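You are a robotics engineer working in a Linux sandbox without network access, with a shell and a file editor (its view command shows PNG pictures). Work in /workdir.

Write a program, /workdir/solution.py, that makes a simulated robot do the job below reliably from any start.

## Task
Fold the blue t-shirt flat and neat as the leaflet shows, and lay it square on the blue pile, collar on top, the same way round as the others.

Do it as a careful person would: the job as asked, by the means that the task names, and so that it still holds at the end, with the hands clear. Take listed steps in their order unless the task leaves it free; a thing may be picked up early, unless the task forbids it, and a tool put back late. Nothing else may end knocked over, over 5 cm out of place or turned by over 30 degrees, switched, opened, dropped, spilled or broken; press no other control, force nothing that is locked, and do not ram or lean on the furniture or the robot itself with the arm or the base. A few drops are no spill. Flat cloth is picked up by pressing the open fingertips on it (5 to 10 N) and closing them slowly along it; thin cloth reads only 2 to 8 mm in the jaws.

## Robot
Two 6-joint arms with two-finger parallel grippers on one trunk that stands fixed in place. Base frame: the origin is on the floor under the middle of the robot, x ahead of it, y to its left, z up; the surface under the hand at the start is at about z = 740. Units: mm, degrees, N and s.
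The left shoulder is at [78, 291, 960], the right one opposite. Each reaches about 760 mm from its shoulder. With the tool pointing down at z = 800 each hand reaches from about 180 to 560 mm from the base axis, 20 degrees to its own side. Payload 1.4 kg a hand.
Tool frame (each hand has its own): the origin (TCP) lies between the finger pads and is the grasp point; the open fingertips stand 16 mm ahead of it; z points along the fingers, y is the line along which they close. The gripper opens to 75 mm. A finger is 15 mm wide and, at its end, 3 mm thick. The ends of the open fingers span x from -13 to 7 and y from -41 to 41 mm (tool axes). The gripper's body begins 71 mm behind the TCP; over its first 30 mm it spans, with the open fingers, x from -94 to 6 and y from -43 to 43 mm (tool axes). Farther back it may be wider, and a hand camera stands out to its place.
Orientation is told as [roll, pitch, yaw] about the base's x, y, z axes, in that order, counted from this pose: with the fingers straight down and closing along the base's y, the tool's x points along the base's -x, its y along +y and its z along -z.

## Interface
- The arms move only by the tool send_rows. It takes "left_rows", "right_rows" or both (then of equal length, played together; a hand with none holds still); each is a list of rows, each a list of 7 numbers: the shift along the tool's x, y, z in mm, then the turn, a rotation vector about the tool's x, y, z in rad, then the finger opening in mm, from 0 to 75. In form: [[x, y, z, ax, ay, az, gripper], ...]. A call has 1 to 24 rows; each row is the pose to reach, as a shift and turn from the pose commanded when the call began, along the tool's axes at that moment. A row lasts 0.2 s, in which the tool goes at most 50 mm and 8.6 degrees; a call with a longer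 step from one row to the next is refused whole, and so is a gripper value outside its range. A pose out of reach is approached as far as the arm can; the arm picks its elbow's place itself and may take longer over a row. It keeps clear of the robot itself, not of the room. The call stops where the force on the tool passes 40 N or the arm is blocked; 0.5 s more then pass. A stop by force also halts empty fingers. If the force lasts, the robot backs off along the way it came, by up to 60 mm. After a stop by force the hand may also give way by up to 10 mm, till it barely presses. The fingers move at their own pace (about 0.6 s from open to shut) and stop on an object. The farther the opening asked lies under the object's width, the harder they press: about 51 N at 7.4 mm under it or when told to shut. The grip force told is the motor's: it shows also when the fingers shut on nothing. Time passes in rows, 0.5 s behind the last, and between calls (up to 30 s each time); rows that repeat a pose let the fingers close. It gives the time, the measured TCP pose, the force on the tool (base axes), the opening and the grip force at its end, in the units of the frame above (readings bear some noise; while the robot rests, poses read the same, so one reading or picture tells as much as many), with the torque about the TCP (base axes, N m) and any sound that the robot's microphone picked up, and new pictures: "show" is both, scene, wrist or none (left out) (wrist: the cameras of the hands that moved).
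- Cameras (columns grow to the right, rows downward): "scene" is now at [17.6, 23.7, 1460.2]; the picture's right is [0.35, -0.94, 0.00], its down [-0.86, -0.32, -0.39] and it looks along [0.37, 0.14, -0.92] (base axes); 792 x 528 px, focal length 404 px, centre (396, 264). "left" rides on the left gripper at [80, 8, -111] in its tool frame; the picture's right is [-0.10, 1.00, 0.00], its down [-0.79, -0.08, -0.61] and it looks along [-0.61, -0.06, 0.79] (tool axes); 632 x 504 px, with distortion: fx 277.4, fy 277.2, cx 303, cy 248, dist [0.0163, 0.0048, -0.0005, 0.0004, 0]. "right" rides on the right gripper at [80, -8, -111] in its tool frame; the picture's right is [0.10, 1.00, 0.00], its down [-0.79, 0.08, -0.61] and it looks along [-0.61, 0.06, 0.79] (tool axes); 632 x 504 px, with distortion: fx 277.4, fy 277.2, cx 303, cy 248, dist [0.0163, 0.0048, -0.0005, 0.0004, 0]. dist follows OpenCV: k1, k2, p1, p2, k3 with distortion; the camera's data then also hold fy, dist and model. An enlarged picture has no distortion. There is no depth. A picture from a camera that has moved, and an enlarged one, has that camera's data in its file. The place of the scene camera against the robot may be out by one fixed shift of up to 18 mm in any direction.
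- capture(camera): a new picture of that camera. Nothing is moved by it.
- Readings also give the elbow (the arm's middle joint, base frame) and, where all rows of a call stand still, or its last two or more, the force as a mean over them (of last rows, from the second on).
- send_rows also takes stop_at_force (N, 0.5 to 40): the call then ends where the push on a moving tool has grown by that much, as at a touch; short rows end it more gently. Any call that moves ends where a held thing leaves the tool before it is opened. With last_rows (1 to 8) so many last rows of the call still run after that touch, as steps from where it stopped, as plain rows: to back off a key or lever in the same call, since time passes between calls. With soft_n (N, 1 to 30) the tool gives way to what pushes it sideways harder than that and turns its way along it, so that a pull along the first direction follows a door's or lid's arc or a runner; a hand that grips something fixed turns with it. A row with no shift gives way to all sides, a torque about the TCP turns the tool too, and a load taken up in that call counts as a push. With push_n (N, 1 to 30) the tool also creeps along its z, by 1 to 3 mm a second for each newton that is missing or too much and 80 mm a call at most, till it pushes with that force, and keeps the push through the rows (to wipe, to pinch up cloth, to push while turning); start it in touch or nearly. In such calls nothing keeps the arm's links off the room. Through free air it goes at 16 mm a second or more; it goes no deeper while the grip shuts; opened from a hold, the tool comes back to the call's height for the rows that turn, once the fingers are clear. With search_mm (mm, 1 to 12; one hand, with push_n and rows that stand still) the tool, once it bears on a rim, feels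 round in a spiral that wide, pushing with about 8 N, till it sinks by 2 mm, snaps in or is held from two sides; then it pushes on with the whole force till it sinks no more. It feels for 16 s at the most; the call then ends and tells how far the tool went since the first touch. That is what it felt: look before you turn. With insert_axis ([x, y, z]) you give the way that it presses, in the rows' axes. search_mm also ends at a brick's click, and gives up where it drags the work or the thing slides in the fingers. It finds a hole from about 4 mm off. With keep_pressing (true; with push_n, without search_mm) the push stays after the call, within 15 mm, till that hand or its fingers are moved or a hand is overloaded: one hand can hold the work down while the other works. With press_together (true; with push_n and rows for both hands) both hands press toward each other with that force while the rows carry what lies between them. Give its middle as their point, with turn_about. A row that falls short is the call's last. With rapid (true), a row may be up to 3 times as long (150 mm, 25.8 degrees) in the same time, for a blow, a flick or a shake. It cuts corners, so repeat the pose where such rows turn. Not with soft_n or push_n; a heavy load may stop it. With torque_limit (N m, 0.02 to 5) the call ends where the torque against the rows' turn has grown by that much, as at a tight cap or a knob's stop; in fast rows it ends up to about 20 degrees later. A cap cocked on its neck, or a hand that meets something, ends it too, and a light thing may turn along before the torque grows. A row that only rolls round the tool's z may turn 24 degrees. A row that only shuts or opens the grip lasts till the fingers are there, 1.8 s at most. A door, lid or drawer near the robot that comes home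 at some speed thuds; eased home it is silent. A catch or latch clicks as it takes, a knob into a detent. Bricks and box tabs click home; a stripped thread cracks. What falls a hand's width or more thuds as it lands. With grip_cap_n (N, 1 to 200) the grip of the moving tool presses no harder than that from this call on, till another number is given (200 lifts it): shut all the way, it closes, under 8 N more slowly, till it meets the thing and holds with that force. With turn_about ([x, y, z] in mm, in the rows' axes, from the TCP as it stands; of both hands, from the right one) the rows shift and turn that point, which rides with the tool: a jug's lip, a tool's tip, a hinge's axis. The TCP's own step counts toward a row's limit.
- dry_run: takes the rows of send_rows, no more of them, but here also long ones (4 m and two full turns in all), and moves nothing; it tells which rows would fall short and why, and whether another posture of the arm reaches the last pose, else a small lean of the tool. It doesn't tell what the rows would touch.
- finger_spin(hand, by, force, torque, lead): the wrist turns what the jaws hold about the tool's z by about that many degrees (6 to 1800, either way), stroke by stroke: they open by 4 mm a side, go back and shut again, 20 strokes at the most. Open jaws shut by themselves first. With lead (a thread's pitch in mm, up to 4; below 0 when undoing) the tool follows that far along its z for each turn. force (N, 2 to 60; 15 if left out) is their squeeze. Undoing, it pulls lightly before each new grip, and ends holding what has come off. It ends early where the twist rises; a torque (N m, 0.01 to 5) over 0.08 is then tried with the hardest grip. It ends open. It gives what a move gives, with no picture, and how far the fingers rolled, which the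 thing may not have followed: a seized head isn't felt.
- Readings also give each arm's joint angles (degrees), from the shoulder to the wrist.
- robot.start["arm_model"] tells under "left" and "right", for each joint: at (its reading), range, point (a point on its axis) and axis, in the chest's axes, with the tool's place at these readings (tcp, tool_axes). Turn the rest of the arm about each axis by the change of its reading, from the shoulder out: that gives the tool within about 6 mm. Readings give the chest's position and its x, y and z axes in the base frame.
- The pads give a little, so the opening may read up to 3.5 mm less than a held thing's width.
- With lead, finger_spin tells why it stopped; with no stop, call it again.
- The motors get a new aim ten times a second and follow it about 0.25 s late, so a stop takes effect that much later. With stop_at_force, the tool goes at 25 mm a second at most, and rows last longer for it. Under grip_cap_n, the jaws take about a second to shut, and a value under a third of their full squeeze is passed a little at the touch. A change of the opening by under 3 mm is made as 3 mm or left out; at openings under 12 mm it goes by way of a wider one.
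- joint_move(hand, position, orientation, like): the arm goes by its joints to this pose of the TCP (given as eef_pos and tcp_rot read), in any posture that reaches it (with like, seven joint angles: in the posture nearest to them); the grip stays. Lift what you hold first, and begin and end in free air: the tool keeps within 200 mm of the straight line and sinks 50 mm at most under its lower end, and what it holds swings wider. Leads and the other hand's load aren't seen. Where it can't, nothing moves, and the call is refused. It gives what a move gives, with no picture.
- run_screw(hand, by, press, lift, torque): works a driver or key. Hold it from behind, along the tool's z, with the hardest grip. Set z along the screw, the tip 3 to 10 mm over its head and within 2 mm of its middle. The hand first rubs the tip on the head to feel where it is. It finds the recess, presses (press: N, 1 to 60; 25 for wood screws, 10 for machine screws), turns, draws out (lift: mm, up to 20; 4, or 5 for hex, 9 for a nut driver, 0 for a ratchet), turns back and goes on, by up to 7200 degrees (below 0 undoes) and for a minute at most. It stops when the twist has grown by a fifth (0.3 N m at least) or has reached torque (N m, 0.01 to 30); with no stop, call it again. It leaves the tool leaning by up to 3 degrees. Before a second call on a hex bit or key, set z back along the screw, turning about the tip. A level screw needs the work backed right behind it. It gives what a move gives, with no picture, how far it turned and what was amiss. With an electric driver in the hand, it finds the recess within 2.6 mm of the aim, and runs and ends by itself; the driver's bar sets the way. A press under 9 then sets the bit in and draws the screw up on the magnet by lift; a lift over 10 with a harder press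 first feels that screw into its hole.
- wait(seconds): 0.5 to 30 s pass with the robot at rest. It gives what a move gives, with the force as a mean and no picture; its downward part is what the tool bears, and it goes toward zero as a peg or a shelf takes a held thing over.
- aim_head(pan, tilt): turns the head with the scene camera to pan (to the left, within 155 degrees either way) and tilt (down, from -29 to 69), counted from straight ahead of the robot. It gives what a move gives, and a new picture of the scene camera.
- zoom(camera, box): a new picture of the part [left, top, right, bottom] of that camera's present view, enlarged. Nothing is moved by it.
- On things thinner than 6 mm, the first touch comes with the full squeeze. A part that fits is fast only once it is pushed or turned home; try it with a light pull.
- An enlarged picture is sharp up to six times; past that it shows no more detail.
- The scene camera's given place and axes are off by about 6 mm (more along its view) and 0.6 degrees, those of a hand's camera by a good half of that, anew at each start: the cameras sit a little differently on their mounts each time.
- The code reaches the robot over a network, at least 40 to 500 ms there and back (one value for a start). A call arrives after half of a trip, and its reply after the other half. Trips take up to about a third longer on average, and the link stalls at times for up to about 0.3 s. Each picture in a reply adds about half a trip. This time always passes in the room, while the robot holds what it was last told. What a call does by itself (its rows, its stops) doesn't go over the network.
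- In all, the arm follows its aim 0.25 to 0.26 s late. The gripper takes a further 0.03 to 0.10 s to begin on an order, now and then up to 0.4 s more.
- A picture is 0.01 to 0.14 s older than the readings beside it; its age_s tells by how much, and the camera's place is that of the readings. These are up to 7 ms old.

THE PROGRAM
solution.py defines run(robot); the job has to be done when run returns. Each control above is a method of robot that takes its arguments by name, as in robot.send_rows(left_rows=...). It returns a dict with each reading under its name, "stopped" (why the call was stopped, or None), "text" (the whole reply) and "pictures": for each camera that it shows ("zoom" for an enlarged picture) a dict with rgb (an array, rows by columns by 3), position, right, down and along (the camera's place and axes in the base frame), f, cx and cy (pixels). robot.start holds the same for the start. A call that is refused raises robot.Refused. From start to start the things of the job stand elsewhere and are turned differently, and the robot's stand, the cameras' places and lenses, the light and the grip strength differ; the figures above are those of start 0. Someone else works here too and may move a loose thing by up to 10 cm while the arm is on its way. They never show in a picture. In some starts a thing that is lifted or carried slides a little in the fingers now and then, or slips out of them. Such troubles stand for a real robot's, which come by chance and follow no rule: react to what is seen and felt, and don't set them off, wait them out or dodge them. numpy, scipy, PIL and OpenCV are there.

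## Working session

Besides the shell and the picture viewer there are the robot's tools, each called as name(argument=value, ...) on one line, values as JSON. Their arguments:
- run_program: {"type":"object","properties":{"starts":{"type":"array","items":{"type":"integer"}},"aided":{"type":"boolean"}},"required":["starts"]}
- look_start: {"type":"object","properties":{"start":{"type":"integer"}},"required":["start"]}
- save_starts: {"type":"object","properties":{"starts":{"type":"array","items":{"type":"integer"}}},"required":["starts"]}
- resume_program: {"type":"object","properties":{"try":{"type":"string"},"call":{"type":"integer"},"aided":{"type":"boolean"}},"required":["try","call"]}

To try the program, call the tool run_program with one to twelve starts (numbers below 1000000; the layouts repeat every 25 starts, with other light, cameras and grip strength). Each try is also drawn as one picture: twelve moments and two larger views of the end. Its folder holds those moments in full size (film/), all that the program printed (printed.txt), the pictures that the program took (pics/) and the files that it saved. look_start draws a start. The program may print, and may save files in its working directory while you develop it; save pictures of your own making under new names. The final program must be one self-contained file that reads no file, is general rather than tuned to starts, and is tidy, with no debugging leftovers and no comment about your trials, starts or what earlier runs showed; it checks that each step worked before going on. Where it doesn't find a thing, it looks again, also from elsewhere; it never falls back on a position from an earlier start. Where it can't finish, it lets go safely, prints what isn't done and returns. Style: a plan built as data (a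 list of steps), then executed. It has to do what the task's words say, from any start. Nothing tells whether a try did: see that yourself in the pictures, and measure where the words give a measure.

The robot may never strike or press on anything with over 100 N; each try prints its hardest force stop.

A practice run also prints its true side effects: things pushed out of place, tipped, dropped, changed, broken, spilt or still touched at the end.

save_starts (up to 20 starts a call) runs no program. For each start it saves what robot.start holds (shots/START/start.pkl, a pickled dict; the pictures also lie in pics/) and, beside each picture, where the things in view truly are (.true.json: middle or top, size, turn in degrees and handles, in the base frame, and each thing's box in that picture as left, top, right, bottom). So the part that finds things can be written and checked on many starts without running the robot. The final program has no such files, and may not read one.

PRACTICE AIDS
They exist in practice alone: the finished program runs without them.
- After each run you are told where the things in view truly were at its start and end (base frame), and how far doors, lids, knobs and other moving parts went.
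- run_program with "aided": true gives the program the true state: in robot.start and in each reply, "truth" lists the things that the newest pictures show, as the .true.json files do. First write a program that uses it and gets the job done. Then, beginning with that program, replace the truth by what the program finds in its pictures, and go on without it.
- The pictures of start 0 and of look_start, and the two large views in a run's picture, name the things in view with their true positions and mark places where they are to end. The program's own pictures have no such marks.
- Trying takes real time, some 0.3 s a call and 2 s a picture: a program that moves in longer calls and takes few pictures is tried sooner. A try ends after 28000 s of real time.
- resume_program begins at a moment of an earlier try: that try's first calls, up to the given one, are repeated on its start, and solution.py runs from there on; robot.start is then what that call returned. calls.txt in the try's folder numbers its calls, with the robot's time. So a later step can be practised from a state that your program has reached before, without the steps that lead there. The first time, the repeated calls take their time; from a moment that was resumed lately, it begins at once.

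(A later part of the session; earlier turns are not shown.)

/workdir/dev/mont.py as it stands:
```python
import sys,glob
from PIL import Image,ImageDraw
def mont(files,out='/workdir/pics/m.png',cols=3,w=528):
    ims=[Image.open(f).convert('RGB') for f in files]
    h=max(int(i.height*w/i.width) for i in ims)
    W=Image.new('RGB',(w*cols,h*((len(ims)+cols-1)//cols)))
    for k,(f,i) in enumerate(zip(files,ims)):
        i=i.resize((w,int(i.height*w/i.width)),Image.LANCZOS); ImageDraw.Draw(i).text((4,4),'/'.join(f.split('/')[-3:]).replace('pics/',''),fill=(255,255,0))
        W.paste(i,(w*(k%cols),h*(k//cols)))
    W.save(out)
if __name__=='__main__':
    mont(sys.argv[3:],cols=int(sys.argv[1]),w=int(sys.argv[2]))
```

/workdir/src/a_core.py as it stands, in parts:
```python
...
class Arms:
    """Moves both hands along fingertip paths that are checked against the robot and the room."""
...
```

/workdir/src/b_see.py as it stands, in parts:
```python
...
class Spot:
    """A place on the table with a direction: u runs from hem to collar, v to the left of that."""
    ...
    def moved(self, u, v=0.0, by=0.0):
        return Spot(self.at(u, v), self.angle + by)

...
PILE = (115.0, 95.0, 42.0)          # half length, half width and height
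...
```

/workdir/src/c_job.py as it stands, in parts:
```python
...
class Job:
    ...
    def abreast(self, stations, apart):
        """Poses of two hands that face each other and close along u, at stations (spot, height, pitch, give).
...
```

```bash
cd /workdir/src; cat > lib.py <<'E'
import os,sys,numpy as np,cv2
_d=os.getcwd(); os.chdir('/tmp')
exec(open('/workdir/src/dev_head.py').read()+''.join(open('/workdir/src/'+f).read() for f in('a_core.py','b_see.py','c_job.py')),globals())
os.chdir(_d)
E
cat > /tmp/feas.py <<'E'
import sys; sys.path.insert(0,'/workdir/src')
import lib; from lib import *
arms=Arms.__new__(Arms); arms.obstacles={}
job=Job.__new__(Job); job.arms=arms; job.length=222
notes=[]; lib.log=lambda *a:notes.append(a)
def room(pile,pk):
    job.pile=pile; fold=pk.moved(111); depth=36
    end, high = pile.moved(depth - 111), 42 + 222 - depth + 18
    t = np.linspace(0, 1, 7)
    along, height = 100 * (2 - np.sin(t * np.pi / 2) - t), PILE[2] + 22 + 72 * (np.cos(t * np.pi / 2) + 1 - t)
    stations = [(fold.moved(-depth), 0, 8, 0), (fold.moved(-depth - 20), 80, 8, 0.2),(fold.moved(-depth - 50), high, 0, 0.7), (end.moved(205), high, 0, 1)]
    stations += [(end.moved(a), z, -10 * s, 1 - s) for a, z, s in zip(along, height, t)]
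    job.abreast(stations,60); return notes[-1][2],notes[-1][-1]
for y in (120,150,180,220):
    print('y',y)
    for phi in (-40,-30,-20,-10,0,10,20):
        print(f'{phi:4}',*[ '%3d/%4d'%room(Spot((x,y),phi),Spot((385,y-250),phi/2)) for x in range(310,560,30)])
E
python3 /tmp/feas.py
```

```text
y 120
 -40  10/ -75  20/ -75  20/ -76  30/ -76  30/ -76  40/ -78  40/ -80  50/ -80  60/ -80
 -30  10/ -39  20/ -39  20/ -39  30/ -40  30/ -40  40/ -40  40/ -41  50/ -43  50/ -44
 -20  10/  -1  20/  -1  20/  -1  20/  -1  30/  -1  30/  -1  40/  -1  50/  -1  60/  -1
 -10  10/   8  10/  13  10/  13  20/  13  20/  13  30/  13  40/  13  50/  13  50/  13
   0  10/  11  10/  13  20/  26  20/  12  30/  16  40/  26  40/  13  50/  24  60/  26
  10  10/   7  20/  23  30/  26  30/  19  40/  26  40/  13  50/  26  60/  26  60/  13
  20  20/   6  30/  18  30/  19  40/  26  40/  15  50/  26  60/  26  60/  21  60/ -28
y 150
 -40  10/ -67  10/ -67  20/ -66  20/ -66  30/ -66  30/ -66  40/ -67  50/ -69  60/ -72
 -30  10/ -31  10/ -31  20/ -31  20/ -31  30/ -31  30/ -31  40/ -31  50/ -31  50/ -31
 -20  10/   1  20/   1  20/   1  20/   1  30/   1  30/   1  40/   1  40/   1  50/   1
 -10  10/   7  10/  20  20/  26  20/  13  30/  18  40/  26  40/  13  50/  16  60/  26
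   0  20/  11  20/  26  20/  13  30/  25  40/  26  40/  12  50/  26  60/  26  60/  13
  10  20/   8  20/  13  30/  26  40/  26  40/  20  50/  26  50/  13  60/  24  60/ -12
  20  30/   6  30/  18  40/  22  40/  24  50/  26  50/  15  60/  26  60/  -9  60/ -58
y 180
 -40   0/ -63  10/ -62  20/ -61  20/ -60  20/ -60  30/ -59  40/ -59  40/ -58  50/ -59
 -30  10/ -31  10/ -31  20/ -31  20/ -31  30/ -31  30/ -31  40/ -31  40/ -31  50/ -31
 -20  10/   0  20/   2  20/   2  20/   3  30/   4  30/   4  40/   4  50/   5  60/   5
 -10  20/   7  10/  13  20/  13  30/  21  30/  13  40/  13  50/  21  60/  26  60/  12
   0  20/  11  20/  13  30/  26  30/  13  40/  17  50/  26  50/  13  60/  15  60/  -2
  10  20/   9  30/  23  30/  12  40/  25  50/  26  50/  14  60/  26  60/  -1  60/ -41
  20  30/   6  40/  18  40/  22  50/  26  50/  22  60/  26  60/   5  60/ -41  60/ -89
y 220
 -40   0/ -70   0/ -67  10/ -65  10/ -63  10/ -62  20/ -60  30/ -59  40/ -58  40/ -58
 -30  10/ -31  10/ -29  10/ -28  20/ -26  20/ -25  20/ -25  30/ -24  40/ -23  50/ -23
 -20  20/  -5  20/  -3  20/  -1  30/   1  40/   2  40/   3  50/   4  60/   5  60/  -1
 -10  30/   7  20/  13  30/  13  40/  16  40/  13  50/  13  60/  19  60/   4  60/ -14
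   0  30/  11  30/  13  40/  26  40/  13  50/  26  60/  26  60/  13  60/  -3  60/ -30
  10  30/   9  40/  23  40/  13  50/  26  50/  13  60/  23  60/  -1  60/ -34  60/ -82
  20  40/   6  40/  13  50/  22  50/  13  60/  26  60/   1  60/ -40  60/ -86  60/-133
```

```bash
cd /workdir/runs; ls | wc -l; grep -il "slip\|left the\|leaves the" */log.txt */printed.txt 2>/dev/null; grep -h "^> " */log.txt | sed 's/[0-9.-]\+/N/g' | sort | uniq -c | sort -rn | head -20; grep -h "^packet\|^neck\|^twirl" 03*/log.txt | cut -c1-200; grep -h "TRUTH c" 033_start22/log.txt
```

```text
89
021_start11/log.txt
034_start1/log.txt
034_start15/log.txt
034_start8/log.txt
034_start1/printed.txt
034_start15/printed.txt
      3 > left hand out of reach, approached as far as the arm can: row N (row N: the arm would meet the robot's body; short by N mm and N degrees)
      2 > left hand out of reach, approached as far as the arm can: row N (row N: joint N at its end (N is at the shoulder); short by N mm and N degrees)
      1 > stopped in row N (right hand): the held thing left the tool; the commanded pose is now the measured one
twirl right 192.25 -4.23
packet Spot((479.9,-67.6),183.7) length 229.0 [178. 182. 184. 185. 185. 185. 187. 186. 188. 182. 186.]
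  TRUTH c [384.0, -73.0, 752.0] own [[288.0, -55.0, 747.0], [293.0, -109.0, 745.0], [342.0, -33.0, 751.0], [347.0, -111.0, 748.0]] top 788.0 neck [267.0, -95.0, 742.0] corners [[272.0, 14.0, 750.0], [257.0, -150.0, 746.0], [495.0, -152.0, 751.0], [471.0, 24.0, 754.0]]
  TRUTH c [384.0, -73.0, 752.0] own [[288.0, -55.0, 747.0], [293.0, -109.0, 745.0], [342.0, -33.0, 751.0], [347.0, -111.0, 748.0]] top 788.0 neck [267.0, -95.0, 742.0] corners [[272.0, 14.0, 750.0], [257.0, -150.0, 746.0], [495.0, -152.0, 751.0], [471.0, 24.0, 754.0]]
  TRUTH c [384.0, -73.0, 752.0] own [[288.0, -55.0, 747.0], [293.0, -109.0, 745.0], [342.0, -33.0, 751.0], [347.0, -111.0, 748.0]] top 788.0 neck [267.0, -95.0, 742.0] corners [[272.0, 14.0, 750.0], [257.0, -150.0, 746.0], [495.0, -152.0, 751.0], [471.0, 24.0, 754.0]]
  TRUTH c [557.0, 154.0, 908.0] own [[564.0, 213.0, 812.0], [541.0, 104.0, 816.0], [554.0, 190.0, 853.0], [565.0, 142.0, 840.0]] top 1011.0 neck [578.0, 137.0, 789.0] corners [[499.0, 68.0, 844.0], [558.0, 62.0, 820.0], [607.0, 253.0, 810.0], [537.0, 237.0, 825.0]]
  TRUTH c [429.0, 175.0, 794.0] own [[530.0, 213.0, 786.0], [491.0, 102.0, 786.0], [486.0, 196.0, 787.0], [495.0, 147.0, 792.0]] top 826.0 neck [538.0, 128.0, 783.0] corners [[340.0, 110.0, 787.0], [511.0, 61.0, 781.0], [556.0, 249.0, 787.0], [376.0, 278.0, 819.0]]
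  TRUTH c [427.0, 176.0, 793.0] own [[531.0, 213.0, 786.0], [491.0, 102.0, 786.0], [487.0, 196.0, 787.0], [495.0, 146.0, 790.0]] top 817.0 neck [539.0, 128.0, 783.0] corners [[308.0, 118.0, 800.0], [512.0, 62.0, 779.0], [557.0, 249.0, 787.0], [352.0, 285.0, 801.0]]
  TRUTH c [429.0, 412.0, 793.0] own [[483.0, 509.0, 786.0], [527.0, 401.0, 786.0], [460.0, 466.0, 787.0], [499.0, 435.0, 790.0]] top 817.0 neck [545.0, 450.0, 783.0] corners [[300.0, 446.0, 801.0], [376.0, 289.0, 799.0], [572.0, 384.0, 788.0], [479.0, 553.0, 788.0]]
```

```bash
cd /workdir/runs; for d in 021_start11 034_start1 034_start8 034_start15; do echo == $d; grep -i -B4 -A1 "slip\|left the" $d/log.txt | cut -c1-190; done; ls 033_start22/film
```

```text
== 021_start11
  t=127.1 l aim [425.   76.  743.3] err [-0.4  0.2  3.6] ori [ 0. -0. -3.] F [0.1, 1.1, 6.1] gap 32.5 gf 0.0
  t=128.3 l aim [425.   76.  741.8] err [-0.6 -0.5  4.5] ori [ 0. -0. -3.] F [0.0, 1.0, 8.1] gap 32.5 gf 0.0
  t=130.4 l aim [425.   70.4 741.5] err [-1.3 -0.1  4.9] ori [-0. -1. -3.] F [-1.5, 1.0, 8.0] gap 20.9 gf 0.2
  t=132.7 l aim [425.   64.8 741.3] err [-2.7  1.9  7.8] ori [-0. -1. -3.] F [1.3, 0.5, 3.6] gap 9.0 gf 4.0
  > stopped in row 3 (left hand): the held thing left the tool; the commanded pose is now the measured one
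  t=134.7 l aim [425.  60. 741.] err [-2.9  4.6  5.3] ori [-0. -2. -3.] F [0.2, 3.1, 11.3] gap 4.1 gf 51.3
== 034_start1
course left [  0. -15.   0.] room 4
course right [ 30. -15.   0.] room 8
  t=54.5 r aim [524.6  57.8 757. ] err [ 1.1 -0.9  1.7] ori [-5. 14. 31.] F [3.9, 0.9, 2.3] gap 1.9
  t=54.5 l aim [228.2 -23.9 760.4] err [-0.5 -0.6 -0.2] ori [-1.  5.  0.] F [-1.1, 1.6, 0.1] gap 0.0
FAILED fold the second side and sleeve in the cloth slipped out of the fingers
== 034_start8
  t=20.2 r aim [ 630.5 -177.2  735.8] err [ 3.7 -0.9  3.4] ori [ 0. 26.  0.] F [0.1, -0.3, 1.8] gap 0.0
  t=20.2 l aim [332.  -82.7 735.1] err [-0.8 -6.4  7.5] ori [ 0. -0. -1.] F [1.1, -3.7, 11.9] gap 4.4
MISSED ['right']
  t=21.6 r aim [ 630.5 -177.2  760.8] err [ 0.8 -1.8 -2. ] ori [ 0. 25. -0.] F [0.8, 0.5, 0.1] gap 0.0
> stopped in row 1 (right hand): the held thing left the tool; the commanded pose is now the measured one
  t=22.9 r aim [ 630.5 -186.2  748. ] err [ 1.7 -1.4  1.5] ori [ 0. 25. -0.] F [-0.3, -0.2, 0.2] gap 30.0
== 034_start15
course right [0. 0. 0.] room 0
course left [0. 0. 0.] room 0
  t=21.8 l aim [562.4 191.9 798.8] err [-0.2 -0.7 -2.2] ori [-2. 10. -0.] F [-0.5, 0.3, -1.1] gap 1.9
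  t=21.8 r aim [257.5 113.5 757.3] err [-0.   1.6  2.1] ori [ -2. -10.   1.] F [-1.2, -1.9, -0.1] gap 0.5
FAILED fold the first side and sleeve in the cloth slipped out of the fingers
00_113s.png
01_119s.png
02_131s.png
03_138s.png
04_149s.png
05_157s.png
06_179s.png
07_194s.png
08_206s.png
09_221s.png
10_235s.png
11_244s.png
```

```bash
cd /workdir/runs/033_start22/pics; python3 /workdir/dev/mont.py 3 620 086_zoom.png 087_zoom.png 115_zoom.png 117_zoom.png 123_zoom.png 136_zoom.png
```

```text
(no output)
```

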